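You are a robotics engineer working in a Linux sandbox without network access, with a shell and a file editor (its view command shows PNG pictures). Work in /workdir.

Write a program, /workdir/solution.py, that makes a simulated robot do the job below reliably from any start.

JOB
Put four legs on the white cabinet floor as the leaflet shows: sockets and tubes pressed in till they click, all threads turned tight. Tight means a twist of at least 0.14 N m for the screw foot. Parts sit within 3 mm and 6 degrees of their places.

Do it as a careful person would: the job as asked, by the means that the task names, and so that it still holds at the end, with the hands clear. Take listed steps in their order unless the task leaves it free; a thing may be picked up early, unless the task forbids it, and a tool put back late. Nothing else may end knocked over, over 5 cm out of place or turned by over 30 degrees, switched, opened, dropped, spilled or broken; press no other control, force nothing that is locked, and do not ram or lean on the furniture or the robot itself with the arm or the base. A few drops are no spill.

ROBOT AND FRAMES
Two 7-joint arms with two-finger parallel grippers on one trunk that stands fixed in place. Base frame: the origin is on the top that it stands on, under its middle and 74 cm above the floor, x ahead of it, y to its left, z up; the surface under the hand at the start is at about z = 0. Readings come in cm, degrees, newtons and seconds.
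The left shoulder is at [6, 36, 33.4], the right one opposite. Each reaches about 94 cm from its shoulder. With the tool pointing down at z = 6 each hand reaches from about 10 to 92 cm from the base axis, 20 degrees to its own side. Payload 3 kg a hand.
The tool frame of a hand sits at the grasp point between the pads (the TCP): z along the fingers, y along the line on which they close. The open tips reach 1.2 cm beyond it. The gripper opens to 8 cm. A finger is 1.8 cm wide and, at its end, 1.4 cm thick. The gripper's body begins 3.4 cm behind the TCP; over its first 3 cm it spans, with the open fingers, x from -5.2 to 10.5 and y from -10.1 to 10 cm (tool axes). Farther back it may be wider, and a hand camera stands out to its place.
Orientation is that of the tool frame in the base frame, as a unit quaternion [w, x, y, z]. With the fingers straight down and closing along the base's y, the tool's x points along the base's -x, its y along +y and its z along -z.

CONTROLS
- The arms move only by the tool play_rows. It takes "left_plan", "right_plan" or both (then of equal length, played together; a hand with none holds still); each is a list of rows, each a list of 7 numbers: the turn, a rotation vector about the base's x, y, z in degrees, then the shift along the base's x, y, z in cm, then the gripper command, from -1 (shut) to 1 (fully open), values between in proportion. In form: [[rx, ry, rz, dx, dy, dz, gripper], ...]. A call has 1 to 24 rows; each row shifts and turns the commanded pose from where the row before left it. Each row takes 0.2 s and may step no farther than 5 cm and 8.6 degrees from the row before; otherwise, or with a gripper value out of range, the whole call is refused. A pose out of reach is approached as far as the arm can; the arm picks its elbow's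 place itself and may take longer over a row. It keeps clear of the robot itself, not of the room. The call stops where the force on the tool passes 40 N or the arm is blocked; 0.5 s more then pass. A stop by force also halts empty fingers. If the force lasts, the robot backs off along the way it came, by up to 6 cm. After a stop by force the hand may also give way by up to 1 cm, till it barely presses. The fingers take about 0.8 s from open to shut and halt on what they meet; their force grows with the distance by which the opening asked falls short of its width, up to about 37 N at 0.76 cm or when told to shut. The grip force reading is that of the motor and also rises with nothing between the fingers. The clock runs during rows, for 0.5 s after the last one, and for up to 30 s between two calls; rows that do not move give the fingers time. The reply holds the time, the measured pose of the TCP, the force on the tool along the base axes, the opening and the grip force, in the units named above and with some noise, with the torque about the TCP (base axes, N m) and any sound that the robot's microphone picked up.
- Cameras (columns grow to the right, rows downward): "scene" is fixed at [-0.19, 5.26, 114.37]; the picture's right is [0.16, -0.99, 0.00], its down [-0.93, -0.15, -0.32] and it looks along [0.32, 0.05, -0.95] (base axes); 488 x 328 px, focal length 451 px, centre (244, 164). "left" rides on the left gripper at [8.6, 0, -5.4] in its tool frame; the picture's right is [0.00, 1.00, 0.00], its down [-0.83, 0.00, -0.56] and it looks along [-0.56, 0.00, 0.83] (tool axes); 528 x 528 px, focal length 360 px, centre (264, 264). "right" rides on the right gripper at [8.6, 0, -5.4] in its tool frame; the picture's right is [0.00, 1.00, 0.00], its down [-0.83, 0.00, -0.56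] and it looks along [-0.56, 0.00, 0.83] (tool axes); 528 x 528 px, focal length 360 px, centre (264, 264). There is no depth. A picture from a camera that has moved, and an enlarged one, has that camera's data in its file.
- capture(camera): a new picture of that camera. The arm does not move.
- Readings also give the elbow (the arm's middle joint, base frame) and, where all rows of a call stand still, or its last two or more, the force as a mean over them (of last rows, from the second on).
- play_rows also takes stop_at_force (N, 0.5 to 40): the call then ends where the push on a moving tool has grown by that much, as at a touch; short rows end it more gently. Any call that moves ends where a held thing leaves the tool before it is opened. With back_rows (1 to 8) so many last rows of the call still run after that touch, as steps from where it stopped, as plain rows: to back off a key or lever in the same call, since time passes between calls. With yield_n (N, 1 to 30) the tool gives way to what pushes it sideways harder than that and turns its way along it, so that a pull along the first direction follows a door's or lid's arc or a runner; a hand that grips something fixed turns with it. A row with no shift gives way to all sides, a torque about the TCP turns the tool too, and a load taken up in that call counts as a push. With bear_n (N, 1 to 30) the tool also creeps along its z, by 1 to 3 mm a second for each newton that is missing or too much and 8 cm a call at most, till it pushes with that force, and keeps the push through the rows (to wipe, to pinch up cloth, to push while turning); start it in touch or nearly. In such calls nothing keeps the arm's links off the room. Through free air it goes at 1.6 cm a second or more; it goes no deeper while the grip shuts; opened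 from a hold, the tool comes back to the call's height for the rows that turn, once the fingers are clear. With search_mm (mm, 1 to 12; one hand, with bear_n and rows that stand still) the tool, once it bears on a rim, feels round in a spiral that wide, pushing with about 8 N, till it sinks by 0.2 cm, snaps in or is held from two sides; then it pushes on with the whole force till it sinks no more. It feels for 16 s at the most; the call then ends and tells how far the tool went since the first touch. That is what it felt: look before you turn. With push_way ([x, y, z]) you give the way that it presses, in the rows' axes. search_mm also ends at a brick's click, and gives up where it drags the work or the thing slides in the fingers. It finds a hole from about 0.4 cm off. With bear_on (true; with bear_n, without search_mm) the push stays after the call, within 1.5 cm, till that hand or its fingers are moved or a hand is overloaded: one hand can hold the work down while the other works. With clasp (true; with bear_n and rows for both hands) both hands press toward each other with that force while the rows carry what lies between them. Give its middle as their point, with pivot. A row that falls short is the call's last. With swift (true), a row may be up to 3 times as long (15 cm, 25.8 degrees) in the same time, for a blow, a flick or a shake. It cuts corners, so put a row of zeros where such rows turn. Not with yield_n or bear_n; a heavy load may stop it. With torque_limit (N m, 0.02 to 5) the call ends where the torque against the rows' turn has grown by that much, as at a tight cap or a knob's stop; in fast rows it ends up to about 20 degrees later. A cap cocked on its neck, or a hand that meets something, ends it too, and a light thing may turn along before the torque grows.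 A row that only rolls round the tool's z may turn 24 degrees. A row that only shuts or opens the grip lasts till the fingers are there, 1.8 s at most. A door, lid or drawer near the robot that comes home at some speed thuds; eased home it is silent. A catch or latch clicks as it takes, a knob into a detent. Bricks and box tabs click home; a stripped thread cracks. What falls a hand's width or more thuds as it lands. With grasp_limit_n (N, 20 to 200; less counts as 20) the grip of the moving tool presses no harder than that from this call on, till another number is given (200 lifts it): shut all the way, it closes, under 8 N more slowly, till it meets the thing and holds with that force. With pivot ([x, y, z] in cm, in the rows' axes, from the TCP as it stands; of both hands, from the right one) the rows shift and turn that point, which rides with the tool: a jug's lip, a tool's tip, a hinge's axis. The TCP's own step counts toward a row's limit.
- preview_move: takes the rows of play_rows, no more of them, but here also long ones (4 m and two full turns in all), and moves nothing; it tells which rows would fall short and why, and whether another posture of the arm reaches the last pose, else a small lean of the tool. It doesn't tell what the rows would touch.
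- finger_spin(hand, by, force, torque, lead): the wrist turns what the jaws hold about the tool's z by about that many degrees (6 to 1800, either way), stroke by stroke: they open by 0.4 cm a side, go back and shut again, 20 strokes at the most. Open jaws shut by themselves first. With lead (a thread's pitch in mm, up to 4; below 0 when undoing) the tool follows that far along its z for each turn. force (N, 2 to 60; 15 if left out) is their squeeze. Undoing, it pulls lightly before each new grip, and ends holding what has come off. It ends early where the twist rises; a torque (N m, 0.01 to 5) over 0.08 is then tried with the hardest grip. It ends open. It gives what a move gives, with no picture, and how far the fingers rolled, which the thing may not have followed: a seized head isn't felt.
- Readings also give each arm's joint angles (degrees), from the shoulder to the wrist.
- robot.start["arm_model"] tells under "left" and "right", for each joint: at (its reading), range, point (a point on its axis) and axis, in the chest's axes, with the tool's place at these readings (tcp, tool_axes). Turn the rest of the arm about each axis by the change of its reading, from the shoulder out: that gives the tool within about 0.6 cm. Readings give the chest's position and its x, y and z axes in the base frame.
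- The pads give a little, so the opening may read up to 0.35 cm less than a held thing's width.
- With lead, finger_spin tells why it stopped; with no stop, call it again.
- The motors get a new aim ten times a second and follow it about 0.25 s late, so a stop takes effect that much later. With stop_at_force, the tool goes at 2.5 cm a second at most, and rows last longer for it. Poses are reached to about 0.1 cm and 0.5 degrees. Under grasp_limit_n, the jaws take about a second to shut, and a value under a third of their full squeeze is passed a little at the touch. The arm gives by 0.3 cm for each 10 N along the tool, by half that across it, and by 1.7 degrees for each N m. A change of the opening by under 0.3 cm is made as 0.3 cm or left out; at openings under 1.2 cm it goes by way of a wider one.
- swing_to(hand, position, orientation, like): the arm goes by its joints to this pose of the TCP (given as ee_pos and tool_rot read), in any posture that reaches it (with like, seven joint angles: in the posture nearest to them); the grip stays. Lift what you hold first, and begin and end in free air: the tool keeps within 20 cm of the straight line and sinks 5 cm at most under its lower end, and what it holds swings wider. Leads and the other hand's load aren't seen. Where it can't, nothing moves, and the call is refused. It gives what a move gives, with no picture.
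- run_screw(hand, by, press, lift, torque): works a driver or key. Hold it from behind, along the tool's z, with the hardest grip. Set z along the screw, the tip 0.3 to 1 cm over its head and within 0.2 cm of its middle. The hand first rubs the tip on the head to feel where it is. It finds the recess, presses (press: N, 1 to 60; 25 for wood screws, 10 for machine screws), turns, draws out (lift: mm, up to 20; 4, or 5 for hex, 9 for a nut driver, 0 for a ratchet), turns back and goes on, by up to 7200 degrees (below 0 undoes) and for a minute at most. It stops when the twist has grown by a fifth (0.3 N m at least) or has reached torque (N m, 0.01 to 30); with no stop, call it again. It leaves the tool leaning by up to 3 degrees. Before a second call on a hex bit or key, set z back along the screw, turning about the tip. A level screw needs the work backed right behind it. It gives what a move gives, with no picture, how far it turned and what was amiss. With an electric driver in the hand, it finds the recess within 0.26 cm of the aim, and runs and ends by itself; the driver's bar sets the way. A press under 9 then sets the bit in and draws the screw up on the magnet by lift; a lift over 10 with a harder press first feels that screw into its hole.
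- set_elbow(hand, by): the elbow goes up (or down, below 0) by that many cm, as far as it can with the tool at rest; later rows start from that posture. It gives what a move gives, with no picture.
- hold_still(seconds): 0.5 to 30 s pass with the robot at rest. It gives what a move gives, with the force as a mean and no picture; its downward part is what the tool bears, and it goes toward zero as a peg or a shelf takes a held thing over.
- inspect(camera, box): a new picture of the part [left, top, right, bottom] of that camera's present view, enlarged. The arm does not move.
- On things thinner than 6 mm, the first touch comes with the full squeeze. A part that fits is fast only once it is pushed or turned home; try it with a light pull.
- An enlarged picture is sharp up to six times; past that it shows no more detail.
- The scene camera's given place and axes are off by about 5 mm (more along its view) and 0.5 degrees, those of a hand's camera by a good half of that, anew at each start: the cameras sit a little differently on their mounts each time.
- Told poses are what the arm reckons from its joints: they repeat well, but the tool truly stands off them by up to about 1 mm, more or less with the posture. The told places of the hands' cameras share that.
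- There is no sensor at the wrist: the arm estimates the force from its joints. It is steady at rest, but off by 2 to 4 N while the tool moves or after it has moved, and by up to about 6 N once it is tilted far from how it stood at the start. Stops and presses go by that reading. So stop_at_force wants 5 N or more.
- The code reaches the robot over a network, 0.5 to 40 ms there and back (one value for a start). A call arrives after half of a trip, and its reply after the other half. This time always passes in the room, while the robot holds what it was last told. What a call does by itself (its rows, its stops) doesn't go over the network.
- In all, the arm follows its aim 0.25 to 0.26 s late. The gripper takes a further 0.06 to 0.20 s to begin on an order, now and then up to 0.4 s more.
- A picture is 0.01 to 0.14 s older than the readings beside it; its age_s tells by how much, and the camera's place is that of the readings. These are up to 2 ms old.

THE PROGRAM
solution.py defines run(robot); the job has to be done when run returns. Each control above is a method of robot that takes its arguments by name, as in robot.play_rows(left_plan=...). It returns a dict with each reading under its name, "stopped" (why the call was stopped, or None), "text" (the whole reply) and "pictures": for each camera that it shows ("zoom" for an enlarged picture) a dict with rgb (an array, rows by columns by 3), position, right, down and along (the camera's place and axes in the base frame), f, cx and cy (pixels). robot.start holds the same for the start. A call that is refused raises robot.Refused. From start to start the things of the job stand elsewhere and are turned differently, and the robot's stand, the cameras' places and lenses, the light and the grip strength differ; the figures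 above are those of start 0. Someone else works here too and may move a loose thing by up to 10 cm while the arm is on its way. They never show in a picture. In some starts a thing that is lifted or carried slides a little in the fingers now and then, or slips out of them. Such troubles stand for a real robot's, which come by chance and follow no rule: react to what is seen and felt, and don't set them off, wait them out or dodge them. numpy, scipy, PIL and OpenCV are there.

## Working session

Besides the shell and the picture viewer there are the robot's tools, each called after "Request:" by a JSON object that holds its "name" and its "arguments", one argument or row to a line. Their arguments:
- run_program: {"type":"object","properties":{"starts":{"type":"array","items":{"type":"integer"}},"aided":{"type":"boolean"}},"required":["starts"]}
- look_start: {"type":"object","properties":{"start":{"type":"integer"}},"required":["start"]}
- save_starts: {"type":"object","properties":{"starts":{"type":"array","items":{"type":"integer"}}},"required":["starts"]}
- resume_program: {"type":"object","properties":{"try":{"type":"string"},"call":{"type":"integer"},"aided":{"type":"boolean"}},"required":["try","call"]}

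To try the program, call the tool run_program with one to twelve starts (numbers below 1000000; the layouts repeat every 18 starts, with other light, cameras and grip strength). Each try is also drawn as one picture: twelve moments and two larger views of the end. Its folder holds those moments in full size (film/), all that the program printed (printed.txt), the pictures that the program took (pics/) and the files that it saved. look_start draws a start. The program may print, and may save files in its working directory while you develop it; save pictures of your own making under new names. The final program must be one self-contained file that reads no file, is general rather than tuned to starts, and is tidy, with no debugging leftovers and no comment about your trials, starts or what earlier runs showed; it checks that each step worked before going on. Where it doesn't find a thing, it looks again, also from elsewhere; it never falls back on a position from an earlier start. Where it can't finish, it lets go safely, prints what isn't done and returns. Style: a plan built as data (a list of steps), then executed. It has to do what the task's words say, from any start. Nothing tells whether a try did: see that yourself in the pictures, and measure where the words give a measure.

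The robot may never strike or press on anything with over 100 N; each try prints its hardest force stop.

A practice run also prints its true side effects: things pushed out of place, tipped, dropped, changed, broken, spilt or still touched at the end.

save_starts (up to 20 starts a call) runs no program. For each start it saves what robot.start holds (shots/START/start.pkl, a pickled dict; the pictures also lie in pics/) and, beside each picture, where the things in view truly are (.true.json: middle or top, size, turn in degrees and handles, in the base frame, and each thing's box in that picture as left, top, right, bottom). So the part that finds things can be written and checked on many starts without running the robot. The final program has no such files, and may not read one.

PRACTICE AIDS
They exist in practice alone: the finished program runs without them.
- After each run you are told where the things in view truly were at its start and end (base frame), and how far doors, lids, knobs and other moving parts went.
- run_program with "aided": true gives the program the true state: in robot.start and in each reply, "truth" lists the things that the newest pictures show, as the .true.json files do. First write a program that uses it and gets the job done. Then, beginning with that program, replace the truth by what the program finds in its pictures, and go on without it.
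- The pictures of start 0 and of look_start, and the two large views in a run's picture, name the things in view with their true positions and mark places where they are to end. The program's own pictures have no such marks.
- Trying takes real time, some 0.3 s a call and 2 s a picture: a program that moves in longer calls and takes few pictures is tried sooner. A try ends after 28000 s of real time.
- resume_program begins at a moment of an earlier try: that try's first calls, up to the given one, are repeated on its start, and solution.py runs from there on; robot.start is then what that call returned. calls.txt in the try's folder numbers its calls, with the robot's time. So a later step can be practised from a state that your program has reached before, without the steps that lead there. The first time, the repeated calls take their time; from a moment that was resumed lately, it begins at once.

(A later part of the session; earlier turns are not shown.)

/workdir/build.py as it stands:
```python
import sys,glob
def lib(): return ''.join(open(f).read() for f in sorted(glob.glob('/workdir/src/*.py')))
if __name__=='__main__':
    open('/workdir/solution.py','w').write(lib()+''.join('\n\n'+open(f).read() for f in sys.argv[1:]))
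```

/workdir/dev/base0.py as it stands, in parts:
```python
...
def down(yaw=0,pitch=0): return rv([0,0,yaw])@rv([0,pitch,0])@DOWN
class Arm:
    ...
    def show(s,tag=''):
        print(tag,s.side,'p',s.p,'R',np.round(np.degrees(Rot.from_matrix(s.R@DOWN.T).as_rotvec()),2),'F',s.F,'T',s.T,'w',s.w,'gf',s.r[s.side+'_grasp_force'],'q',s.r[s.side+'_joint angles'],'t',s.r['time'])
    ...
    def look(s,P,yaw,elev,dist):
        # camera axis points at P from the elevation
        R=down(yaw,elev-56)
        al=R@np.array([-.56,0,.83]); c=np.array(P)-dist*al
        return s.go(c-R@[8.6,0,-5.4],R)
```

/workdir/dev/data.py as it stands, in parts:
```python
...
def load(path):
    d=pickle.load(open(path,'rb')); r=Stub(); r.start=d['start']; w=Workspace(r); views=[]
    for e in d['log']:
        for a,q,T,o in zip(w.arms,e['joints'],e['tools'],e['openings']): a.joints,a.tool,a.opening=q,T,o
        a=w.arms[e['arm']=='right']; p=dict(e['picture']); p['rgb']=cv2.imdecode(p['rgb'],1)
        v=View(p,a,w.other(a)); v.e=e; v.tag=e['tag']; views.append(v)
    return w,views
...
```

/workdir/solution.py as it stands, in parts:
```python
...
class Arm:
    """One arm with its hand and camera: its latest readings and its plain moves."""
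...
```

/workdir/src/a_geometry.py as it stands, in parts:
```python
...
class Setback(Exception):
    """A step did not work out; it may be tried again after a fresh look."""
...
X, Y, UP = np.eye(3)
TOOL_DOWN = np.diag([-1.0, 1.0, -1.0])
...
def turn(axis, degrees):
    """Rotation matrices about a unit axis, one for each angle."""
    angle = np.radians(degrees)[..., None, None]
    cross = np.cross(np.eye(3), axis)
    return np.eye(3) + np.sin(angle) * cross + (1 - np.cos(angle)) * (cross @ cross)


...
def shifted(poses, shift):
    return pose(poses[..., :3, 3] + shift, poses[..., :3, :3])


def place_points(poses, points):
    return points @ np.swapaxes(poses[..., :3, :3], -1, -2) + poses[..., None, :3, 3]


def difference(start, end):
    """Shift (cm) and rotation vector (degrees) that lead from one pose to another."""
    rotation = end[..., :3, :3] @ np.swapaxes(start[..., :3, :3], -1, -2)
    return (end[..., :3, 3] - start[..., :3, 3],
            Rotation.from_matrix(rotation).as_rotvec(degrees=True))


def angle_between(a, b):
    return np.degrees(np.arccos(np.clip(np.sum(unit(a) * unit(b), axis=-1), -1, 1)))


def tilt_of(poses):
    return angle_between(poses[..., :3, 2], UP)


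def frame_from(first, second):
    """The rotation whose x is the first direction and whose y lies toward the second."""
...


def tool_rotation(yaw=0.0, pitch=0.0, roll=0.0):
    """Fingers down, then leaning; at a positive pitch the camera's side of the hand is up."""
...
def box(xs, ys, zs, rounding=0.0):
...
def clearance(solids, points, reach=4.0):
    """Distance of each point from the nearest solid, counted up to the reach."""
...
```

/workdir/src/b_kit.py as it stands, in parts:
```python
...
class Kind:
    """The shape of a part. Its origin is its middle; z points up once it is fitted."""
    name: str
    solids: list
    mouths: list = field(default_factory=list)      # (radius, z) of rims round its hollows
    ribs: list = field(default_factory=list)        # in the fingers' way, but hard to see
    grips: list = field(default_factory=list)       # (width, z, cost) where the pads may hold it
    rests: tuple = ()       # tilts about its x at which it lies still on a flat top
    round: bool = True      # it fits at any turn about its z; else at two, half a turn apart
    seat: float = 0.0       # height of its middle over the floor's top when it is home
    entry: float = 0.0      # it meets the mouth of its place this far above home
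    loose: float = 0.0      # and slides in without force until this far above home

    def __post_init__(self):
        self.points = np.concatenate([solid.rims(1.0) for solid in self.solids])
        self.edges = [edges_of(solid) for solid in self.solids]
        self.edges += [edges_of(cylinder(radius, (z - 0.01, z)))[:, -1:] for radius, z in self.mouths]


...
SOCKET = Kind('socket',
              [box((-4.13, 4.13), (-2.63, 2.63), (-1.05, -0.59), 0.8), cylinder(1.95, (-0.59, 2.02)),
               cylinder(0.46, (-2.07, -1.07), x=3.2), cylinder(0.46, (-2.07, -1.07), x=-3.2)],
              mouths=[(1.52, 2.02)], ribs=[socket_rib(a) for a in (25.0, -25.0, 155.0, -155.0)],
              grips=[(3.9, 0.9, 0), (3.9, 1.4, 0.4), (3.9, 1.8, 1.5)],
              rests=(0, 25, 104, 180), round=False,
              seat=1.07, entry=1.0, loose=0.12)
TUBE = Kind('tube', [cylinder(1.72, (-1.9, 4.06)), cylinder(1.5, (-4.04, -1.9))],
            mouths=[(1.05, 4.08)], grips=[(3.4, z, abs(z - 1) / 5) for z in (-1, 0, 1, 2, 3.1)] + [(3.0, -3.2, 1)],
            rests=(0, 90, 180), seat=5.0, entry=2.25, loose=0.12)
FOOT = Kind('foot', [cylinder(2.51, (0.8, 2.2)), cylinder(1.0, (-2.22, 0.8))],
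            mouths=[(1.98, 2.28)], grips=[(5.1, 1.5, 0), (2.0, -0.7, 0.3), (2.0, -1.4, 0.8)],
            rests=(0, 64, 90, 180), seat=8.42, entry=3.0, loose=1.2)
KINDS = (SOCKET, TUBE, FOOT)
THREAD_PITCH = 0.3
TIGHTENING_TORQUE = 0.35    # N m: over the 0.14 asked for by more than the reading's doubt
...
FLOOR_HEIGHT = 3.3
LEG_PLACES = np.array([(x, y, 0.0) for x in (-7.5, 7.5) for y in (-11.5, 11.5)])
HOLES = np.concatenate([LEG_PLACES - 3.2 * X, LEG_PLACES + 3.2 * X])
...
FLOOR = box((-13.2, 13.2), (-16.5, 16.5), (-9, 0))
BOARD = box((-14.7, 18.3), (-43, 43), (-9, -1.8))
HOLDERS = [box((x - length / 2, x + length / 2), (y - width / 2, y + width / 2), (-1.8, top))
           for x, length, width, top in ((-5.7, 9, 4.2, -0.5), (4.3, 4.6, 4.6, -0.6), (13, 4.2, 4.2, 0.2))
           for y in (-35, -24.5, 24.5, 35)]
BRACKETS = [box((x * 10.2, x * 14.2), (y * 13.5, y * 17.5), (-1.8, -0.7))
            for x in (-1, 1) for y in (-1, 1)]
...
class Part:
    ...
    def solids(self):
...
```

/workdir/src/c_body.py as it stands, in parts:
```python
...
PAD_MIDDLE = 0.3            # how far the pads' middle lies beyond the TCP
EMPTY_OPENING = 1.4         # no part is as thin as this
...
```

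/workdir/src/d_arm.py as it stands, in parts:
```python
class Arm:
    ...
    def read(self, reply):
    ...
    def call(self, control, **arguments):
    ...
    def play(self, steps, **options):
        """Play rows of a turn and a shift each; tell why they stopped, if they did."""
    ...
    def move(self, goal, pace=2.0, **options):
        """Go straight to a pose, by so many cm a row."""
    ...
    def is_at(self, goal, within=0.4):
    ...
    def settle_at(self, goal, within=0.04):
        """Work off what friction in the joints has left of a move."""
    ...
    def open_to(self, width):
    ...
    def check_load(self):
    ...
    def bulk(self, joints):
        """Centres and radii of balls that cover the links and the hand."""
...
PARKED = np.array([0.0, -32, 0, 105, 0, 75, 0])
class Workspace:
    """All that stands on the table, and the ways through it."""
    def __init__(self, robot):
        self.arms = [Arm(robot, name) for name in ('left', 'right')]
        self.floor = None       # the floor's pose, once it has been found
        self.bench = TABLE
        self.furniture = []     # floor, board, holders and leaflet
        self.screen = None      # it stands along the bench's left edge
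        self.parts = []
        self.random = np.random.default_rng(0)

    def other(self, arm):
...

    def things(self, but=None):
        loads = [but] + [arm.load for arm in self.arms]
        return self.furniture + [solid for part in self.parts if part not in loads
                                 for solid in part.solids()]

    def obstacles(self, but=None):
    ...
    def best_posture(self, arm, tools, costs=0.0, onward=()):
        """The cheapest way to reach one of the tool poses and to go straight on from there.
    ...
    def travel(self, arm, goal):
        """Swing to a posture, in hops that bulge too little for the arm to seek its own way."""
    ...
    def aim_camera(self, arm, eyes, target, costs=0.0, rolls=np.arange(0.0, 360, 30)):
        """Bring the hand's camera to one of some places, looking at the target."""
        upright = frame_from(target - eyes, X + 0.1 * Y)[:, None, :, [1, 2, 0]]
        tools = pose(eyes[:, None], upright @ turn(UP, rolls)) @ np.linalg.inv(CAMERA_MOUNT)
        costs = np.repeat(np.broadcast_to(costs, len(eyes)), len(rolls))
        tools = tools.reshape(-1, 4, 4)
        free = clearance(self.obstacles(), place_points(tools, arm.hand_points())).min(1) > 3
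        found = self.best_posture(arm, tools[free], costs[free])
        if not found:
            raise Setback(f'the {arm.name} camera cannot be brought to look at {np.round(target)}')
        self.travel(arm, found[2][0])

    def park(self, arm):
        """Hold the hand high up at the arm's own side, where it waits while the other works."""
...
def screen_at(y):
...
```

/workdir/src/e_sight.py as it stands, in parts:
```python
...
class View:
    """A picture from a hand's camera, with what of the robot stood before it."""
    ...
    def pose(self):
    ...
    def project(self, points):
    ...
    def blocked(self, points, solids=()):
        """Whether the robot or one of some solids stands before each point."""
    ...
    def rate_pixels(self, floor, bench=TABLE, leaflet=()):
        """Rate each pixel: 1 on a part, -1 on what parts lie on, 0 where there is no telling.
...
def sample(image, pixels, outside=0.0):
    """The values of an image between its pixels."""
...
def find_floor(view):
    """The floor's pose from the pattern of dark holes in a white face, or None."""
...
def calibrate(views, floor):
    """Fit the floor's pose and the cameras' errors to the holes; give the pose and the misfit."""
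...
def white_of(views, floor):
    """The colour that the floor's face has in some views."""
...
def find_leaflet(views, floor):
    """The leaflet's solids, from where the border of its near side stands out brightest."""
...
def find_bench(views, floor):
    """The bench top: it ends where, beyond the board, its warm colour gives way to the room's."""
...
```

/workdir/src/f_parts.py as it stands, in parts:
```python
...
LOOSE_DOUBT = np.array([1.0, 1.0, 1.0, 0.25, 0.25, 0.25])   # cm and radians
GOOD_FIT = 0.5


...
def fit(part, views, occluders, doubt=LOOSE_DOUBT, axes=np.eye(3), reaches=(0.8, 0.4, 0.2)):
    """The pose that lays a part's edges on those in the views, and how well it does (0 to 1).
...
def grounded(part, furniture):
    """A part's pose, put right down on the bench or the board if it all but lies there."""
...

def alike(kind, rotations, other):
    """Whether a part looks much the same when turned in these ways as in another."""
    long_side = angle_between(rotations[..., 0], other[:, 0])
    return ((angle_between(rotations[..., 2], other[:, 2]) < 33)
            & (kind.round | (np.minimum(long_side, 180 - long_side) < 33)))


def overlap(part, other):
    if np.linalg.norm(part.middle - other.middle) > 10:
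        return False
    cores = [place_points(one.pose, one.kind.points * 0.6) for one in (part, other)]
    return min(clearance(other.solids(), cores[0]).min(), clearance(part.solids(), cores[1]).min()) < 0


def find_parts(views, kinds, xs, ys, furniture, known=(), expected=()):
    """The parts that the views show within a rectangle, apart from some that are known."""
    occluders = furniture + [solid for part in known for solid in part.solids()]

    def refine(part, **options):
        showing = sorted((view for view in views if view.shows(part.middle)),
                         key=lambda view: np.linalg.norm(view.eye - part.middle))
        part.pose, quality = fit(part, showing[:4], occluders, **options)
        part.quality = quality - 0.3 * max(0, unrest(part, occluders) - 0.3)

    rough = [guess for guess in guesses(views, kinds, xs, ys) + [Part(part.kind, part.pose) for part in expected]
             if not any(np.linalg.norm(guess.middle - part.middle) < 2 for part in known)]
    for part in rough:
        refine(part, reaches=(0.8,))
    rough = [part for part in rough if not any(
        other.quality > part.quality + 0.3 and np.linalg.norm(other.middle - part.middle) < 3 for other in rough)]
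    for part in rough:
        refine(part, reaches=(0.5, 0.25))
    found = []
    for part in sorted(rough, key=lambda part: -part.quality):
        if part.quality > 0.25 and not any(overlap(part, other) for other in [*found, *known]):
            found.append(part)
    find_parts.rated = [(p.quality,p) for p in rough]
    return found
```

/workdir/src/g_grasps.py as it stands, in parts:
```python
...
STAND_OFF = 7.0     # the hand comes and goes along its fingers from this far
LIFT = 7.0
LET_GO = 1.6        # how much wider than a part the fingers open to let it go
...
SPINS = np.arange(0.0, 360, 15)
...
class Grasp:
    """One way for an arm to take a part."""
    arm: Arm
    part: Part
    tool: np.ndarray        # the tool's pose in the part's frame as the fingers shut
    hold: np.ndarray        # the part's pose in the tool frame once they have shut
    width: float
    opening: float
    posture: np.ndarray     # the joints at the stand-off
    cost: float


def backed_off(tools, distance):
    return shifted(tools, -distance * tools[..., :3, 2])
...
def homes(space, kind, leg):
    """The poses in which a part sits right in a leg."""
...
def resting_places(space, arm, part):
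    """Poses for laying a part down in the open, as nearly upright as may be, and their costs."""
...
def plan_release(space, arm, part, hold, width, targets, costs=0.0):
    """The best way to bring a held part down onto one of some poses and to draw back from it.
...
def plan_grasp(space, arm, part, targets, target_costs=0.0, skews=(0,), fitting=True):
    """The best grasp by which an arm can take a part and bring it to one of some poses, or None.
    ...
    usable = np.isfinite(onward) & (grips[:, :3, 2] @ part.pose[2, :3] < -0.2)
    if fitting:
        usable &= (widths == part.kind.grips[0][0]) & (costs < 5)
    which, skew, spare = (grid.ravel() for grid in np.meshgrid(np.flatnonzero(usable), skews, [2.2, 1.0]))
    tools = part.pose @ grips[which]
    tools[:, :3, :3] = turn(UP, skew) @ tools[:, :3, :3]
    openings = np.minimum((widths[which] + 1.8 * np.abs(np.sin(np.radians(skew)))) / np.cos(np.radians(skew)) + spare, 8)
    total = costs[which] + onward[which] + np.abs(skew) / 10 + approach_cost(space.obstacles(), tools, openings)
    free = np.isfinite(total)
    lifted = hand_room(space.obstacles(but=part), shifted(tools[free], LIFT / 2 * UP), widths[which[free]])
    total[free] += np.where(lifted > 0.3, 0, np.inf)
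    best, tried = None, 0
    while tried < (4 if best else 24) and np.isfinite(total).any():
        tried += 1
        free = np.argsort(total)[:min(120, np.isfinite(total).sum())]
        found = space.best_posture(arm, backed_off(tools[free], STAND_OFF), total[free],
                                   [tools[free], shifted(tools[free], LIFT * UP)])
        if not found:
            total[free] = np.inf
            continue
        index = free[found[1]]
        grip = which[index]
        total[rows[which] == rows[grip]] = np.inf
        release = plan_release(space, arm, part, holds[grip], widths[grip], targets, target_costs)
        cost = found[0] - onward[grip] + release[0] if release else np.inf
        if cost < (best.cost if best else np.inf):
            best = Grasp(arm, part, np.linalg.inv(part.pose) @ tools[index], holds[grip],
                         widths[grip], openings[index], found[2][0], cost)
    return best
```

View /workdir/pics/m1.png

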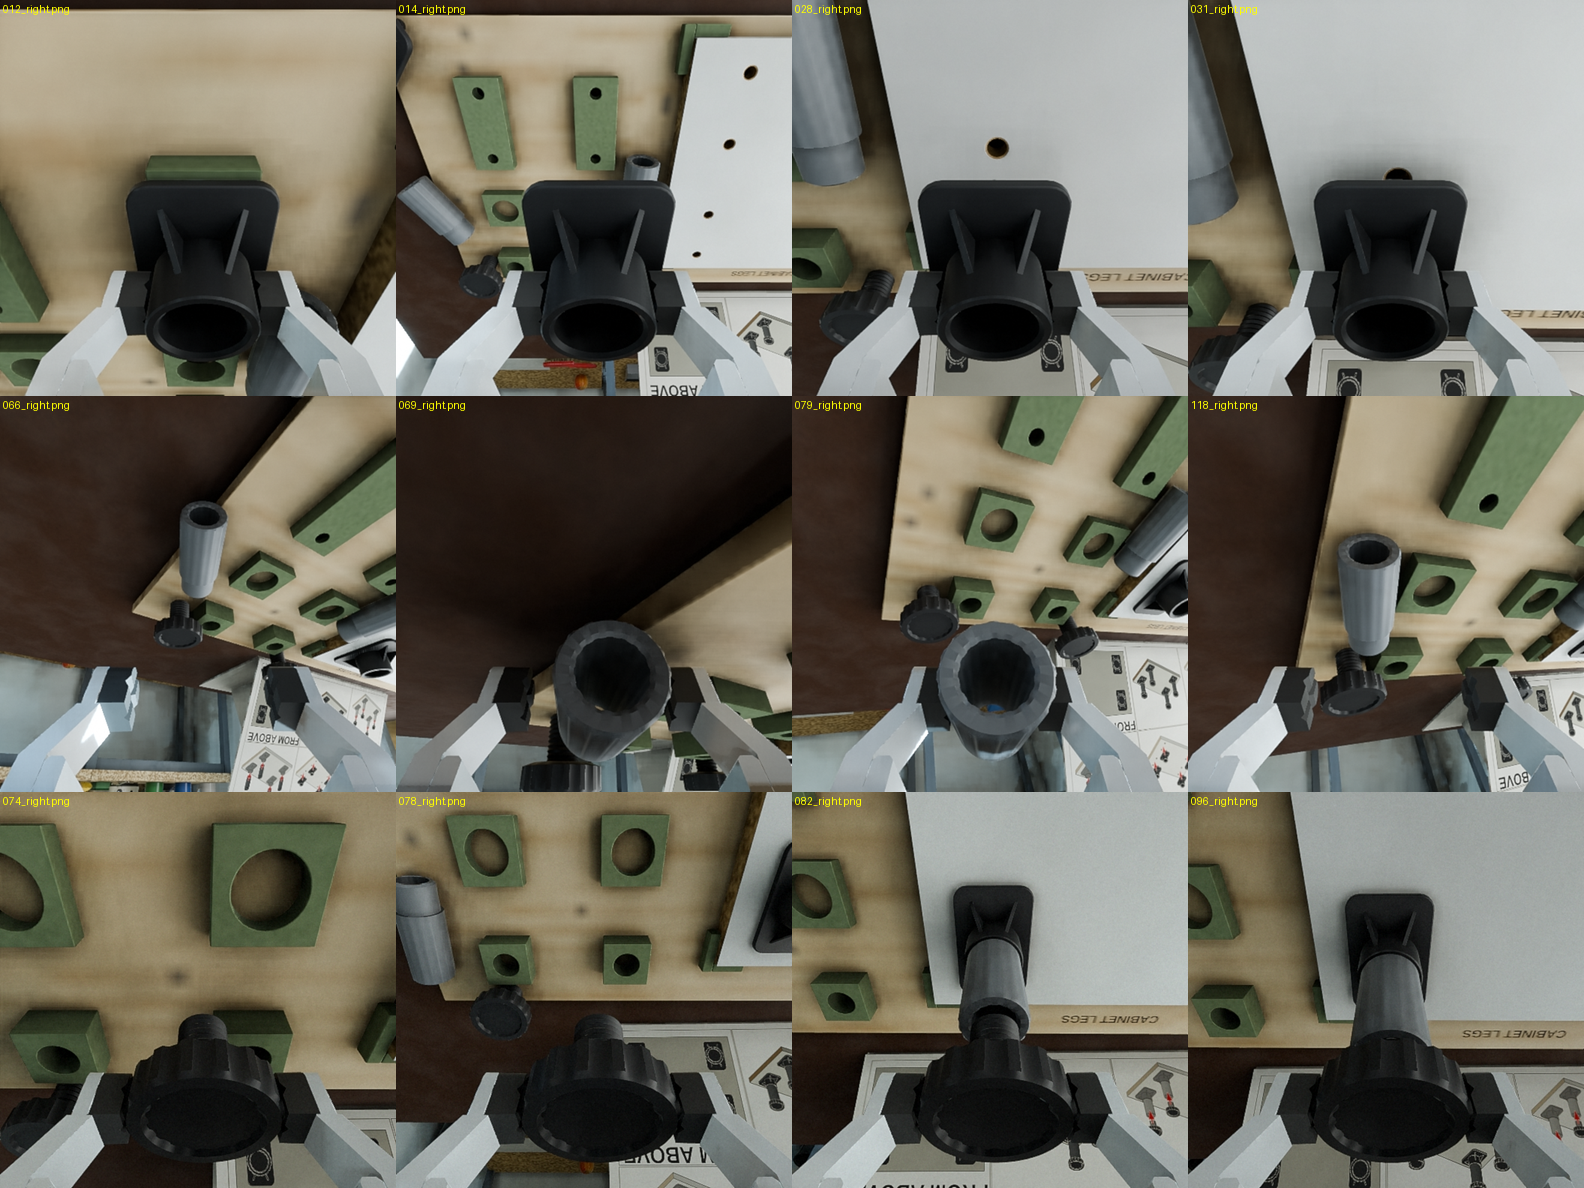

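```bash
cd /workdir && df -h . | tail -1 && du -sh runs && ls runs/020_start12 runs/020_start12/pics | head -24 && python - <<'E'
import re
def sub(f,a,b,n=1):
    s=open(f).read(); assert s.count(a)>=1,(f,a); open(f,'w').write(s.replace(a,b,n))
sub('src/f_parts.py',"GOOD_FIT = 0.5\n","")
sub('src/f_parts.py',"    find_parts.rated = [(p.quality,p) for p in rough]\n","")
sub('src/f_parts.py','''def overlap(part, other):
    if np.linalg.norm(part.middle - other.middle) > 10:
        return False
''','''def overlap(part, other):
    """Whether two parts claim the same room, other than by standing one in the other."""
    apart = np.abs(part.middle - other.middle)
    if apart.max() > 10 or other.fitted and apart[:2].max() < 0.7 and apart[2] > 3:
        return False
''')
sub('src/d_arm.py','''        self.screen = None      # it stands along the bench's left edge
        self.parts = []
''','''        self.leaflet = []
        self.screen = None      # it stands along the bench's left edge
        self.parts = []
        self.misses = []        # tool poses at which a grasp has failed
''')
sub('src/d_arm.py','''    def things(self, but=None):''','''    def loose(self, kinds=KINDS):
        return [part for part in self.parts if part.kind in kinds and not part.fitted]

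    def things(self, but=None):''')
sub('src/d_arm.py','''        """Bring the hand's camera to one of some places, looking at the target."""''','''        """Bring the hand's camera to one of some places, looking at the target, if it can be."""''')
sub('src/d_arm.py','''        if not found:
            raise Setback(f'the {arm.name} camera cannot be brought to look at {np.round(target)}')
        self.travel(arm, found[2][0])
''','''        if found:
            self.travel(arm, found[2][0])
        return bool(found)
''')
sub('src/g_grasps.py','''    cost: float

''','''    cost: float
    fitting: bool           # the part can go straight to its place; else it is laid down anew

''')
sub('src/g_grasps.py',"openings[index], found[2][0], cost)","openings[index], found[2][0], cost, fitting)")
sub('src/g_grasps.py','''    free = np.isfinite(total)
    lifted''','''    for miss in space.misses:
        total += 3 * (np.linalg.norm((tools - miss)[:, :3] * [4, 0, 4, 1], axis=(1, 2)) < 2.5)
    free = np.isfinite(total)
    lifted''')
sub('src/b_kit.py','''    loose: float = 0.0      # and slides in without force until this far above home
''','''    loose: float = 0.0      # and slides in without force until this far above home
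    push: float = 0.0       # N with which the hand bears on it as it goes in
''')
sub('src/b_kit.py',"entry=1.0, loose=0.12)","entry=1.0, loose=0.12, push=30)")
sub('src/b_kit.py',"entry=2.25, loose=0.12)","entry=2.25, loose=0.12, push=30)")
sub('src/b_kit.py',"entry=3.0, loose=1.2)","entry=3.0, loose=1.2, push=9)")
E
cat > src/h_looking.py <<'E'


# --------------------------------------------------------------------------------------------
# Looking
# --------------------------------------------------------------------------------------------

# Eyes and what they look at, from the middle of the floor, for the left half of the bench.
SURVEY = np.array([[(18, 10, 47), (20, 12, -3)], [(16, 28, 47), (20, 44, -3)],
                   [(0, 26, 42), (2, 34, -3)], [(-10, 28, 47), (-14, 44, -3)],
                   [(-10, 10, 47), (-14, 12, -3)]], float)
# Eyes near the floor with the hand rolled this way and that: they tell how a camera sits.
SIGHTINGS = [((-4, 0, 26), (60, 90, 120)), ((-4, 0, 26), (240, 270, 300)),
             ((-12, 8, 24), (0, 30, 150, 180, 210, 330))]
LOOKOUTS = np.array([(36, 10, 50), (40, -8, 52), (32, 26, 52), (54, 10, 52), (28, 0, 56)], float)
CLOSE_RANGE = 24.0
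SIDES = (turn(UP, np.arange(0.0, 360, 30))[:, None] @ turn(Y, [-52.0, -70.0]) @ X).reshape(-1, 3)
HELD_DOUBT = np.array([0.5, 0.04, 0.5, 0.15, 0.2, 0.015])   # along the part, the jaws and across
BORNE_OUT = 0.3             # the least quality of a fit that is trusted


def take_view(space, arm):
    arm.call('hold_still', seconds=0.5)
    view = View(arm.robot.capture(camera=arm.name)['pictures'][arm.name], arm, space.other(arm))
    if arm.white is not None:
        view.rate_pixels(space.floor, space.bench, space.leaflet)
    return view


def view_from(space, arm, eye, target, **options):
    """A list with a view from about some place; it is empty if the arm cannot reach there."""
    offsets = 4 * np.concatenate([np.zeros((1, 3)), np.eye(3), -np.eye(3)])
    reached = space.aim_camera(arm, eye + offsets, target, 1.5 * offsets.any(1), **options)
    return [take_view(space, arm)] if reached else []


def sweep(space, arm, spread=0.0):
    """Views of the arm's half of the bench, each from up to some cm off its usual place."""
    views = []
    for eye, target in place_points(space.floor, SURVEY * [1, arm.chain.side, 1]):
        views += view_from(space, arm, eye + space.random.uniform(-spread, spread, 3), target)
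    return views


def seek_floor(space, arm):
    for eye in LOOKOUTS:
        for view in view_from(space, arm, eye, eye * [1, 1, 0]):
            floor = find_floor(view)
            if floor is not None:
                return floor
    raise Setback('the cabinet floor was not found')


def take_bearings(space):
    """Find the floor, the leaflet, the bench and the parts, and how the cameras sit."""
    left = space.arms[0]
    centres, radii = left.bulk(left.joints)
    space.screen = screen_at(max(left.chain.shoulder[1] + 20, (centres[:, 1] + radii).max() + 2))
    space.furniture = [box((12, 100), (-90, 90), (0, 28))]      # whatever may stand there
    for arm in space.arms:
        arm.move(shifted(arm.tool, max(0, 42 - arm.tool[2, 3]) * UP), pace=4.5)
    space.floor = seek_floor(space, left)
    space.furniture = [box(xs, (-90, 90), (-9, top)).moved(space.floor)
                       for xs, top in (((-22, 70), 9), ((BOARD.high[0], 70), 25))]
    views, middle = [], space.floor[:3, 3]
    for arm in space.arms:
        views += sweep(space, arm)
        for eye, rolls in SIGHTINGS:
            eye = middle + np.multiply(eye, [1, arm.chain.side, 1])
            views += view_from(space, arm, eye, middle, rolls=np.array(rolls, float))
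    space.floor, errors = calibrate(views, space.floor)
    if len(errors) < 60 or np.median(np.abs(errors)) > 1:
        raise Setback('the holes of the cabinet floor were not seen well enough')
    for arm in space.arms:
        arm.white = white_of([view for view in views if view.arm is arm], space.floor)
    rate(views, space)
    space.leaflet = find_leaflet(views, space.floor)
    rate(views, space)
    space.bench = find_bench(views, space.floor)
    rate(views, space)
    space.screen = screen_at(space.bench.high[1] + 5.5)
    fixtures = [FLOOR, BOARD, *HOLDERS, *BRACKETS]
    space.furniture = [solid.moved(space.floor) for solid in fixtures] + space.leaflet
    note_parts(space, views)


def rate(views, space):
    for view in views:
        view.rate_pixels(space.floor, space.bench, space.leaflet)


def note_parts(space, views):
    """Replace what is known of the loose parts by what some views of the bench show."""
    fitted = [part for part in space.parts if part.fitted]
    xs, ys, _ = np.transpose([space.bench.low, space.bench.high])
    space.parts = fitted + find_parts(views, KINDS, xs, ys, space.furniture, fitted, space.loose())


def survey(space):
    """Look over the whole bench anew, and again from elsewhere while a part is missing."""
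    for spread in (3, 7, 9):
        arms = sorted(space.arms, key=lambda arm: -np.abs(arm.joints - PARKED).max())
        note_parts(space, [view for arm in arms for view in sweep(space, arm, spread)])
        if len(space.parts) >= len(KINDS) * len(LEG_PLACES):
            break


def look_closely(space, arm, part):
    """Two views of a part from different sides."""
    lines = part.middle + SIDES[:, None] * np.linspace(4, CLOSE_RANGE, 11)[:, None]
    costs = 3 * (3 - clearance(space.obstacles(but=part), lines, reach=3).min(1))
    views = []
    for _ in range(2):
        if not space.aim_camera(arm, lines[:, -1], part.middle, costs):
            raise Setback(f'the {part.kind.name} lies where it cannot be looked at')
        views.append(take_view(space, arm))
        costs = costs + 20 * (angle_between(SIDES, views[-1].eye - part.middle) < 42)
    return views


def is_gone(space, part, view):
    """Whether a view shows bare ground where a part is thought to lie."""
    core = place_points(part.pose, part.kind.points / 2)
    filling = sample(view.filling, view.project(core)) * ~view.blocked(core, space.things(but=part))
    return filling.mean() < -0.5


def recognise(space, part, views):
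    """Correct what is known of a part and its neighbours by close views.

    The answer tells whether the part lies much as was thought.
    """
    near = [one for one in space.loose() if np.linalg.norm(one.middle - part.middle) < 17]
    for one in near:
        if is_gone(space, one, views[-1]):
            raise Setback(f'a {one.kind.name} no longer lies where it was seen')
    others = [one for one in space.parts if one is not part]
    found = find_parts(views, KINDS, *part.middle[:2, None] + [-3, 3], space.furniture, others, [part])
    seen = next((one for one in found if np.linalg.norm(one.middle - part.middle) < 4), None)
    if not seen or fit(seen, views[-1:], space.things(but=part), reaches=(0.2,))[1] < BORNE_OUT:
        raise Setback(f'the {part.kind.name} was not recognised from close by')
    same = (seen.kind is part.kind and np.linalg.norm(seen.middle - part.middle) < 0.7
            and alike(part.kind, seen.pose[:3, :3], part.pose[:3, :3], within=12))
    if not same:
        part.kind, part.pose = seen.kind, seen.pose
    for one in near:
        where, quality = fit(one, views, space.things(but=one), reaches=(0.5, 0.3, 0.2))
        if one is part or quality > BORNE_OUT + 0.15:
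            one.pose, one.quality = where, quality
            one.pose = grounded(one, space.furniture)
    return same


def look_at_load(space, arm):
    """Correct the hold by a picture, for a part may have slid or turned between the pads.

    The answer tells by how much the part's ends stand off where they were thought to be.
    """
    view, part = take_view(space, arm), arm.load
    arm.check_load()
    axis, side = arm.hold[:3, 2] * [1, 0, 1], arm.hold[:3, 0]
    centred = pose(arm.hold[:3, 3] * [1, 0, 1], frame_from(axis, side)[:, [1, 2, 0]])
    axes = arm.tool[:3, :3] @ frame_from(axis, Y)
    best, most = None, BORNE_OUT
    for along, across, pivot in itertools.product((0, -0.8, 0.8), repeat=3):
        start = arm.tool @ pose(rotation=turn(Y, 18.0 * pivot)) @ centred
        start = shifted(start, axes @ [along, 0, across])
        where, quality = fit(Part(part.kind, start), [view], space.things(), HELD_DOUBT, axes)
        quality -= 0.04 * np.count_nonzero([along, across, pivot])
        if quality > most:
            best, most = where, quality
        if most > 0.6:
            break
    if best is None:
        raise Setback(f'the {part.kind.name} was not recognised in the fingers')
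    moved = np.linalg.norm(place_points(best - part.pose, part.kind.points), axis=1).max()
    part.pose, arm.hold = best, np.linalg.inv(arm.tool) @ best
    return moved
E
cat > src/i_skills.py <<'E'


# --------------------------------------------------------------------------------------------
# Taking a part and putting it down
# --------------------------------------------------------------------------------------------

AWKWARD = 9.0       # a grasp that costs more is weighed against laying the part down anew
DETOUR = 5.0        # what it costs to do so
SKEWS = (-40, -20, 20, 40)


def cheapest(grasps):
    return min(filter(None, grasps), default=None,
               key=lambda grasp: grasp.cost + DETOUR * (not grasp.fitting))


def choose_grasp(space, parts, kind, places):
    """The best grasp for fitting one of some parts, or else for laying one down in the open."""
    options = list(itertools.product(space.arms, parts))
    direct = cheapest(plan_grasp(space, arm, part, places) for arm, part in options if part.kind is kind)
    if direct and direct.cost < AWKWARD:
        return direct
    for skews in ((0,), SKEWS):
        aside = cheapest(plan_grasp(space, arm, part, *resting_places(space, arm, part), skews, False)
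                         for arm, part in options if part.kind is TUBE or skews is not SKEWS)
        if direct or aside:
            return cheapest([direct, aside])
    return None


def next_grasp(space, kind, places):
    """A grasp on what lies on the place, else on a part of the kind, else on what hems one in."""
    def within(gap, points):
        return [part for part in space.loose() if clearance(part.solids(), points).min() < gap]

    spare = len(LEG_PLACES) - sum(part.fitted and part.kind is kind for part in space.parts)
    wanted = sorted(space.loose([kind]), key=lambda part: -part.quality)[:spare]
    if not wanted:
        raise Setback(f'no {kind.name} was found')
    groups = [within(1.0, place_points(places[0], kind.points)) or wanted,
              within(3.5, place_points(wanted[0].pose, kind.points))]
    for parts in groups:
        grasp = choose_grasp(space, parts, kind, places)
        if grasp:
            return grasp
    raise Setback(f'no {kind.name} lies so that it can be grasped')


def reach_for(space, kind, places):
    """Choose a part, make sure of how it lies, and bring an open hand before it."""
    grasp = next_grasp(space, kind, places)
    part, views = grasp.part, look_closely(space, grasp.arm, grasp.part)
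    recognise(space, part, views)
    for _ in range(3):
        grasp = choose_grasp(space, [part], kind, places)
        if not grasp:
            break
        space.travel(grasp.arm, grasp.posture)
        grasp.arm.open_to(8)
        views = views[-2:] + [take_view(space, grasp.arm)]
        if recognise(space, part, views):
            return grasp
    raise Setback(f'no grasp was found for the {part.kind.name} as it lies')


def draw_back(arm, opening):
    """Open the fingers and draw them back along themselves."""
    arm.open_to(opening)
    arm.load = None
    arm.move(backed_off(arm.tool, STAND_OFF), stop_at_force=15)


def pick_up(space, grasp):
    arm, part = grasp.arm, grasp.part
    goal = part.pose @ grasp.tool
    arm.move(backed_off(goal, STAND_OFF - 1))
    arm.open_to(grasp.opening)
    if not arm.move(goal, stop_at_force=10):
        arm.settle_at(goal, within=0.08)
    if arm.is_at(goal, 0.5):
        arm.open_to(0)
    if abs(arm.opening - grasp.width) > 0.45:
        space.misses.append(goal)
        draw_back(arm, grasp.opening)
        raise Setback(f'the fingers did not close on the {part.kind.name} as planned')
    arm.load, arm.hold = part, grasp.hold
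    arm.move(shifted(arm.tool, LIFT * UP), stop_at_force=20)
    if arm.opening < EMPTY_OPENING:
        space.misses.append(goal)
    arm.check_load()


def carry(space, arm, targets, costs=0.0):
    """Bring the load above the best of some poses, and give that pose."""
    for _ in range(4):
        found = plan_release(space, arm, arm.load, arm.hold, arm.opening, targets, costs)
        if not found:
            break
        space.travel(arm, found[2])
        if look_at_load(space, arm) < 0.7:
            return found[1]
    raise Setback(f'the {arm.load.kind.name} cannot be put down as it is held')


def holding_at(arm, target, height):
    """The tool's pose that has the load some cm above a pose."""
    return shifted(target, height * UP) @ np.linalg.inv(arm.hold)


def lay_aside(space, arm):
    """Lay the load down where there is room all round it."""
    target = carry(space, arm, *resting_places(space, arm, arm.load))
    arm.move(holding_at(arm, target, 1.5))
    arm.move(holding_at(arm, target, -0.3), pace=0.2, stop_at_force=5)
    arm.check_load()
    draw_back(arm, arm.opening + LET_GO)


# --------------------------------------------------------------------------------------------
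# Fitting a part
# --------------------------------------------------------------------------------------------

def offsets_from(places, where):
    """How far a pose is aside of a place and above it, and turned against the nearest one."""
    shift = where[:3, 3] - places[0, :3, 3]
    turned = np.linalg.norm(difference(places, where)[1], axis=1).min()
    return np.linalg.norm(shift[:2]), shift[2], tilt_of(where) if len(places) > 2 else turned


def stands_in(places, part):
    """Whether a part has gone into its place, be it fast or not."""
    aside, above, turned = offsets_from(places, part.pose)
    return aside < 0.6 and -0.6 < above < part.kind.loose + 0.45 and turned < 10


def clicked(arm):
    return any('snap' in sound or 'click' in sound for sound in arm.sounds)


def put_in(space, arm, places):
    """Put the load into its place, feeling for the hole, and push it home if it will go."""
    part, kind = arm.load, arm.load.kind
    for _ in range(3):
        target = carry(space, arm, places)
        for _ in range(3):
            arm.move(holding_at(arm, target, kind.entry + 0.7))
            if look_at_load(space, arm) < 0.2:
                break
        arm.settle_at(holding_at(arm, target, kind.entry + 0.5))
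        arm.sounds.clear()
        arm.move(holding_at(arm, target, kind.loose - 0.3), pace=0.25, stop_at_force=6)
        arm.check_load()
        arm.play(np.zeros((3, 6)), bear_n=kind.push, search_mm=4, push_way=[0, 0, -1])
        arm.check_load()
        part.fitted = kind is not FOOT and clicked(arm)
        if not part.fitted:
            look_at_load(space, arm)
        if part.fitted or stands_in(places, part):
            draw_back(arm, arm.opening + LET_GO)
            part.pose = shifted(target, 0 if part.fitted else kind.loose * UP)
            return part
        arm.move(shifted(arm.tool, (kind.entry + 2) * UP), stop_at_force=15)
        arm.check_load()
    raise Setback(f'the {kind.name} did not go into its place')


def stand_over(space, part, places):
    """Bring a hand, fingers down, above a part that stands in its place, and look at it."""
    top = places[0, :3, 3] + (part.kind.loose + part.kind.points[:, 2].max()) * UP
    tools = pose(top + (STAND_OFF - 1) * UP, tool_rotation(SPINS[::3]))
    options = [(space.best_posture(arm, tools, onward=[shifted(tools, -STAND_OFF * UP)]), arm)
               for arm in space.arms]
    options = [(found[0], found[2][0], arm) for found, arm in options if found]
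    if not options:
        raise Setback(f'no hand can be brought over the {part.kind.name}')
    _, posture, arm = min(options, key=lambda option: option[0])
    space.travel(arm, np.append(posture[:6], 0))    # the wrist in the middle of its range
    arm.open_to(8)
    check_in_place(space, part, places, [take_view(space, arm)])
    return arm


def check_in_place(space, part, places, views):
    part.pose, part.quality = fit(part, views, space.things(but=part), STANDING_DOUBT)
    if part.quality < BORNE_OUT or not stands_in(places, part):
        raise Setback(f'the {part.kind.name} was not seen standing in its place')


def press_home(space, part, places):
    """Press on a part's rim with the fingertips, harder each time, till it clicks."""
    arm = stand_over(space, part, places)
    radius, rim = part.kind.mouths[0]
    above = pose(places[0, :3, 3] + (rim + 3) * UP, tool_rotation() @ arm.tool[:3, :3] @ TOOL_DOWN)
    above = pose(above[:3, 3], arm.tool[:3, :3])
    arm.open_to(2 * radius - 0.7)
    arm.sounds.clear()
    for pace in (0.12, 0.25, 0.4):
        arm.settle_at(above, within=0.08)
        arm.move(shifted(above, -2.5 * UP), pace=0.3, stop_at_force=6)
        arm.move(shifted(arm.tool, -2.4 * UP), pace=pace)
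        arm.move(above)
        if clicked(arm):
            break
    arm.move(shifted(above, 4 * UP))
    if not clicked(arm):
        raise Setback(f'the {part.kind.name} did not click')
    part.pose, part.fitted = nearest_place(places, part), True


def nearest_place(places, part):
    return places[np.argmin(np.linalg.norm(difference(places, part.pose)[1], axis=1))]


def screw_tight(space, part, places):
    """Turn a foot down by its head till the twist rises, and see that it is right down."""
    arm = stand_over(space, part, places)
    width, head, _ = part.kind.grips[0]
    home = places[0, :3, 3] + (head + PAD_MIDDLE) * UP
    above = np.clip(offsets_from(places, part.pose)[1], 0, part.kind.loose)
    goal = pose(home + above * UP, arm.tool[:3, :3])
    arm.open_to(width + 2)
    if not arm.move(goal, stop_at_force=10):
        arm.settle_at(goal)
    tight = False
    if arm.is_at(goal):
        reply = arm.call('finger_spin', hand=arm.name, by=360 * (above / THREAD_PITCH + 1.5),
                         lead=10 * THREAD_PITCH, torque=TIGHTENING_TORQUE)
        tight = 'rose to the torque' in reply['text']
    part.pose = shifted(part.pose, (arm.tool - goal)[2, 3] * UP)
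    draw_back(arm, width + 2.5)
    check_in_place(space, part, places, [take_view(space, arm)])
    if not tight or offsets_from(places, part.pose)[1] > 0.4:
        raise Setback('the foot has not been turned right down and tight')
    part.pose, part.fitted = nearest_place(places, part), True


def fit_part(space, kind, leg, fasten):
    """Bring a part of some kind to a leg, unless one stands there already, and make it fast."""
    places = homes(space, kind, leg)
    part = next((part for part in space.loose([kind]) if stands_in(places, part)), None)
    for _ in range(0 if part else 5):
        grasp = reach_for(space, kind, places)
        pick_up(space, grasp)
        if grasp.fitting:
            part = put_in(space, grasp.arm, places)
            break
        lay_aside(space, grasp.arm)
    if not part:
        raise Setback(f'no {kind.name} came to lie so that it can be fitted')
    if not part.fitted:
        fasten(space, part, places)
E
cat > src/j_plan.py <<'E'


# --------------------------------------------------------------------------------------------
# The plan
# --------------------------------------------------------------------------------------------

def check_legs(space):
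    """Look at each leg from two sides and measure how its parts sit."""
    for name, leg in LEGS.items():
        parts = [part for part in space.parts
                 if part.fitted and stands_in(homes(space, part.kind, leg), part)]
        arm = space.arms[int(leg[1] < 0)]
        views = look_closely(space, arm, parts[1])
        for part in parts:
            where, quality = fit(part, views, space.things(but=part), STANDING_DOUBT)
            aside, above, turned = offsets_from(homes(space, part.kind, leg), where)
            if quality < BORNE_OUT or np.hypot(aside, above) > 0.3 or turned > 6:
                raise Setback(f'the {part.kind.name} of the {name} leg was not seen to sit right')


def free_hands(space):
    """Lay down whatever a hand holds; where there is no better place, right below it."""
    for arm in space.arms:
        try:
            if arm.load:
                lay_aside(space, arm)
        except Setback:
            if arm.load:
                arm.move(shifted(arm.tool, -arm.tool[2, 3] * UP), stop_at_force=6)
                draw_back(arm, arm.opening + LET_GO)


def withdraw(space):
    free_hands(space)
    for arm in sorted(space.arms, key=lambda arm: -np.abs(arm.joints - PARKED).max()):
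        space.park(arm)


@dataclass
class Step:
    name: str
    action: object
    arguments: tuple = ()


PLAN = [
    Step('find the cabinet floor and the parts', take_bearings),
    *(Step(f'press in the {name} socket', fit_part, (SOCKET, leg, press_home)) for name, leg in LEGS.items()),
    *(Step(f'press in the {name} tube', fit_part, (TUBE, leg, press_home)) for name, leg in LEGS.items()),
    *(Step(f'screw in the {name} foot', fit_part, (FOOT, leg, screw_tight)) for name, leg in LEGS.items()),
    Step('check the legs', check_legs),
]
ATTEMPTS = 7


def carry_out(space, step):
    """Try a step till it has worked; after a setback, begin with empty hands and a fresh look."""
    for attempt in range(ATTEMPTS):
        try:
            if attempt and space.loose():
                free_hands(space)
                survey(space)
            step.action(space, *step.arguments)
            return True
        except Setback as setback:
            print(f'Setback in "{step.name}": {setback}.')
    return False


def run(robot):
    space, to_do = Workspace(robot), list(PLAN)
    while to_do and carry_out(space, to_do[0]):
        to_do.pop(0)
    not_done = [step.name for step in to_do]
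    try:
        withdraw(space)
    except Setback as setback:
        not_done.append(f'draw the arms back ({setback})')
    print(f'Not done: {"; ".join(not_done)}.' if not_done else 'All four legs are fitted and tight.')
E
python - <<'E'
def sub(f,a,b,n=1):
    s=open(f).read(); assert s.count(a)>=1,(f,a); open(f,'w').write(s.replace(a,b,n))
sub('src/b_kit.py',"LEG_PLACES = np.array([(x, y, 0.0) for x in (-7.5, 7.5) for y in (-11.5, 11.5)])",
"""LEGS = {'far right': np.array([7.5, -11.5, 0]), 'far left': np.array([7.5, 11.5, 0]),
        'near left': np.array([-7.5, 11.5, 0]), 'near right': np.array([-7.5, -11.5, 0])}
LEG_PLACES = np.array(list(LEGS.values()))""")
sub('src/f_parts.py','def alike(kind, rotations, other):','def alike(kind, rotations, other, within=33):')
sub('src/f_parts.py','< 33)\n','< within)\n'); sub('src/f_parts.py','< 33)))','< within)))')
sub('src/h_looking.py','BORNE_OUT = 0.3 ','STANDING_DOUBT = np.array([0.15, 0.15, 0.6, 0.04, 0.04, 0.04])\nBORNE_OUT = 0.3 ')
sub('src/i_skills.py','''    above = pose(places[0, :3, 3] + (rim + 3) * UP, tool_rotation() @ arm.tool[:3, :3] @ TOOL_DOWN)
    above = pose(above[:3, 3], arm.tool[:3, :3])
''','''    above = pose(places[0, :3, 3] + (rim + 3) * UP, upright(arm.tool))
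''')
sub('src/i_skills.py',"goal = pose(home + above * UP, arm.tool[:3, :3])","goal = pose(home + above * UP, upright(arm.tool))")
sub('src/i_skills.py','''def check_in_place(''','''def upright(tool):
    """The nearest rotation to the tool's that has the fingers straight down."""
    return frame_from(-UP, tool[:3, 0])[:, [1, 2, 0]]


def check_in_place(''')
E
```

```text
/dev/vda        252G  1.9G   80G   3% /
409M	runs
runs/020_start12:
calls.txt
data.pkl
film
film.png
pics
printed.txt
solution.py

runs/020_start12/pics:
000_left.json
000_left.png
000_right.json
000_right.png
000_scene.json
000_scene.png
007_left.json
007_left.png
010_left.json
010_left.png
014_left.json
014_left.png
018_left.json
018_left.png
```

```bash
cd /workdir && cat > dev/trace.py <<'E'
import pickle, time, sys, traceback
np.set_printoptions(suppress=True,precision=2,linewidth=200)
T={'t':0,'views':[],'n':0,'truth':[],'f':None,'depth':0}
def log(*a):
    if T['f'] is None: T['f']=open('log.txt','w')
    print('%6.1f %s'%(T['t'],' '*T['depth']),*a,file=T['f'],flush=True)
def pd(p): return '%s %s t%d q%.2f'%(p.kind.name,p.middle,round(tilt_of(p.pose)),p.quality)
def td(p):
    ts=[t for t in T['truth'] if t['name'].endswith(p.kind.name)]
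    if not ts: return ''
    t=min(ts,key=lambda t:np.linalg.norm(p.middle-t['centre']))
    return 'err %s tilt %.1f/%s'%(p.middle-t['centre'],tilt_of(p.pose),t['tilt'])
def gd(g):
    if not g: return '-'
    W=g.part.pose@g.tool; G=np.linalg.inv(g.hold); k=np.hypot(*G[:2,3])/max(np.hypot(*G[:2,2]),1e-6) if np.hypot(*G[:2,2])>0.01 else .3
    return '%s %s %s c%.1f w%.1f z%.1f s%.1f p%d slant%d o%.1f'%(g.arm.name,pd(g.part),'fit' if g.fitting else 'ASIDE',g.cost,g.width,G[2,3]+k*G[2,2],k-.3,round(angle_between(G[:3,2],-UP)*np.sign(G[2,0]+1e-6)),round(angle_between(W[:3,2],-UP)),g.opening)
_call=Arm.call
def call(self,control,**k):
    r=_call(self,control,**k); T['t']=r.get('time',T['t']); T['n']+=1
    ex=[l for l in r.get('text','').splitlines() if l.startswith(('heard','stopped','fingers','strokes')) or 'since' in l]
    opts={a:b for a,b in k.items() if a not in('left_plan','right_plan','hand','position','orientation','like','seconds')}
    if ex or r.get('stopped') or opts:
        log('.',control,opts,self.tool[:3,3],'F',self.force,'o%.2f'%self.opening,[e[:110] for e in ex] or r.get('stopped') or '')
    return r
Arm.call=call
def snapshot(space):
    S=lambda s:s and (s.pose,s.half,s.rounding)
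    return dict(floor=space.floor,bench=S(space.bench),screen=S(space.screen),furniture=[S(s) for s in space.furniture],leaflet=[S(s) for s in space.leaflet],misses=list(space.misses),
        parts=[(p.kind.name,p.pose.copy(),p.fitted,p.quality) for p in space.parts],
        arms=[dict(joints=a.joints,tool=a.tool,opening=a.opening,camera_error=a.camera_error,white=a.white,hold=a.hold,grip=a.grip,load=space.parts.index(a.load) if a.load in space.parts else None) for a in space.arms])
class Spy:
    def __init__(s,r): s.r=r
    def __getattr__(s,n): return getattr(s.r,n)
    def capture(s,**k):
        r=s.r.capture(**k); T['n']+=1; T['truth']=r.get('truth') or []; T['pic']={a:b for a,b in r['pictures'][k['camera']].items() if a!='rgb'}; return r
_take=take_view
def take_view(space,arm):
    v=_take(space,arm); v.k=len(T['views'])
    T['views'].append(dict(by=sys._getframe(1).f_code.co_name,arm=arm.name,pic=T['pic'],truth=T['truth'],state=snapshot(space),t=T['t'],n=T['n']))
    return v
def wrap(name,before=None,after=None):
    f=globals()[name]
    def g(*a,**k):
        if before: log(name,before(*a,**k))
        t0=time.process_time(); T['depth']+=1
        try: r=f(*a,**k)
        except Setback as e:
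            if not hasattr(e,'told'): e.told=1; log('SETBACK in',name,':',e,'view',len(T['views'])-1,'call',T['n'])
            raise
        finally: T['depth']-=1
        if after: log(name,'->',after(r,*a,**k),'(%.1fs cpu)'%(time.process_time()-t0))
        return r
    globals()[name]=g
    for s in PLAN:
        if s.action is f: s.action=g
        s.arguments=tuple(g if x is f else x for x in s.arguments)
wrap('note_parts',after=lambda r,space,views:'views %s\n'%[v.k for v in views]+'\n'.join('            '+pd(p) for p in space.loose()))
wrap('calibrate',after=lambda r,views,fl:(r[0][:3,3],len(r[1]),np.std(r[1]).round(2)))
wrap('next_grasp',after=lambda r,*a:gd(r))
wrap('recognise',after=lambda r,space,part,views:(r,[v.k for v in views],pd(part),td(part),'last %.2f'%fit(part,views[-1:],space.things(but=part),reaches=(0.2,))[1]))
wrap('reach_for')
wrap('pick_up',before=lambda space,g:gd(g),after=lambda r,space,g:'o%.2f'%g.arm.opening)
def lad(r,space,arm):
    T['views'][-1]['hold']=arm.hold
    v=T['last']; return 'v%d moved %.2f hold %s axis %s q%.2f %s'%(len(T['views'])-1,r,arm.hold[:3,3],arm.hold[:3,2],fit(arm.load,[v],space.things(),reaches=(0.2,))[1],td(arm.load))
_t2=take_view
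def take_view(space,arm):
    T['last']=_t2(space,arm); T['views'][-1]['by']=sys._getframe(1).f_code.co_name; return T['last']
wrap('look_at_load',after=lad)
wrap('carry'); wrap('lay_aside',before=lambda *a:'',after=lambda r,*a:'')
_db=draw_back
def draw_back(arm,opening):
    if arm.load: log('let go',pd(arm.load),'tool',arm.tool[:3,3]); T['views'][-1].setdefault('letgo',[]).append((arm.tool,arm.hold))
    _db(arm,opening)
wrap('put_in',after=lambda r,*a:(r.fitted,pd(r)))
wrap('check_in_place',after=lambda r,space,part,places,views:([v.k for v in views],pd(part),np.array(offsets_from(places,part.pose)),td(part)))
wrap('press_home',before=lambda *a:''); wrap('screw_tight',before=lambda *a:'')
wrap('fit_part',before=lambda space,kind,leg,f:'======== %s %s call %d'%(kind.name,leg,T['n']))
wrap('check_legs',before=lambda *a:'',after=lambda *a:'ok'); wrap('survey',before=lambda *a:'')
wrap('take_bearings',after=lambda r,space:(space.bench.low,space.bench.high))
_run=run
def run(robot):
    try: _run(Spy(robot))
    except Exception: log(traceback.format_exc()); print(traceback.format_exc())
    finally:
        log('END cpu %.0f'%time.process_time(),'views',len(T['views']))
        pickle.dump(dict(start={k:v for k,v in robot.start.items() if k!='pictures'},views=T['views']),open('trace.pkl','wb'))
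E
cat > dev/short.py <<'E'
PLAN[:]=PLAN[:3]+PLAN[5:7]+PLAN[9:10]
ATTEMPTS=3
E
python build.py dev/trace.py dev/short.py && python -c "
import solution" && python -m pyflakes solution.py 2>&1 | head
```

```text
python3.13: No module named pyflakes
```

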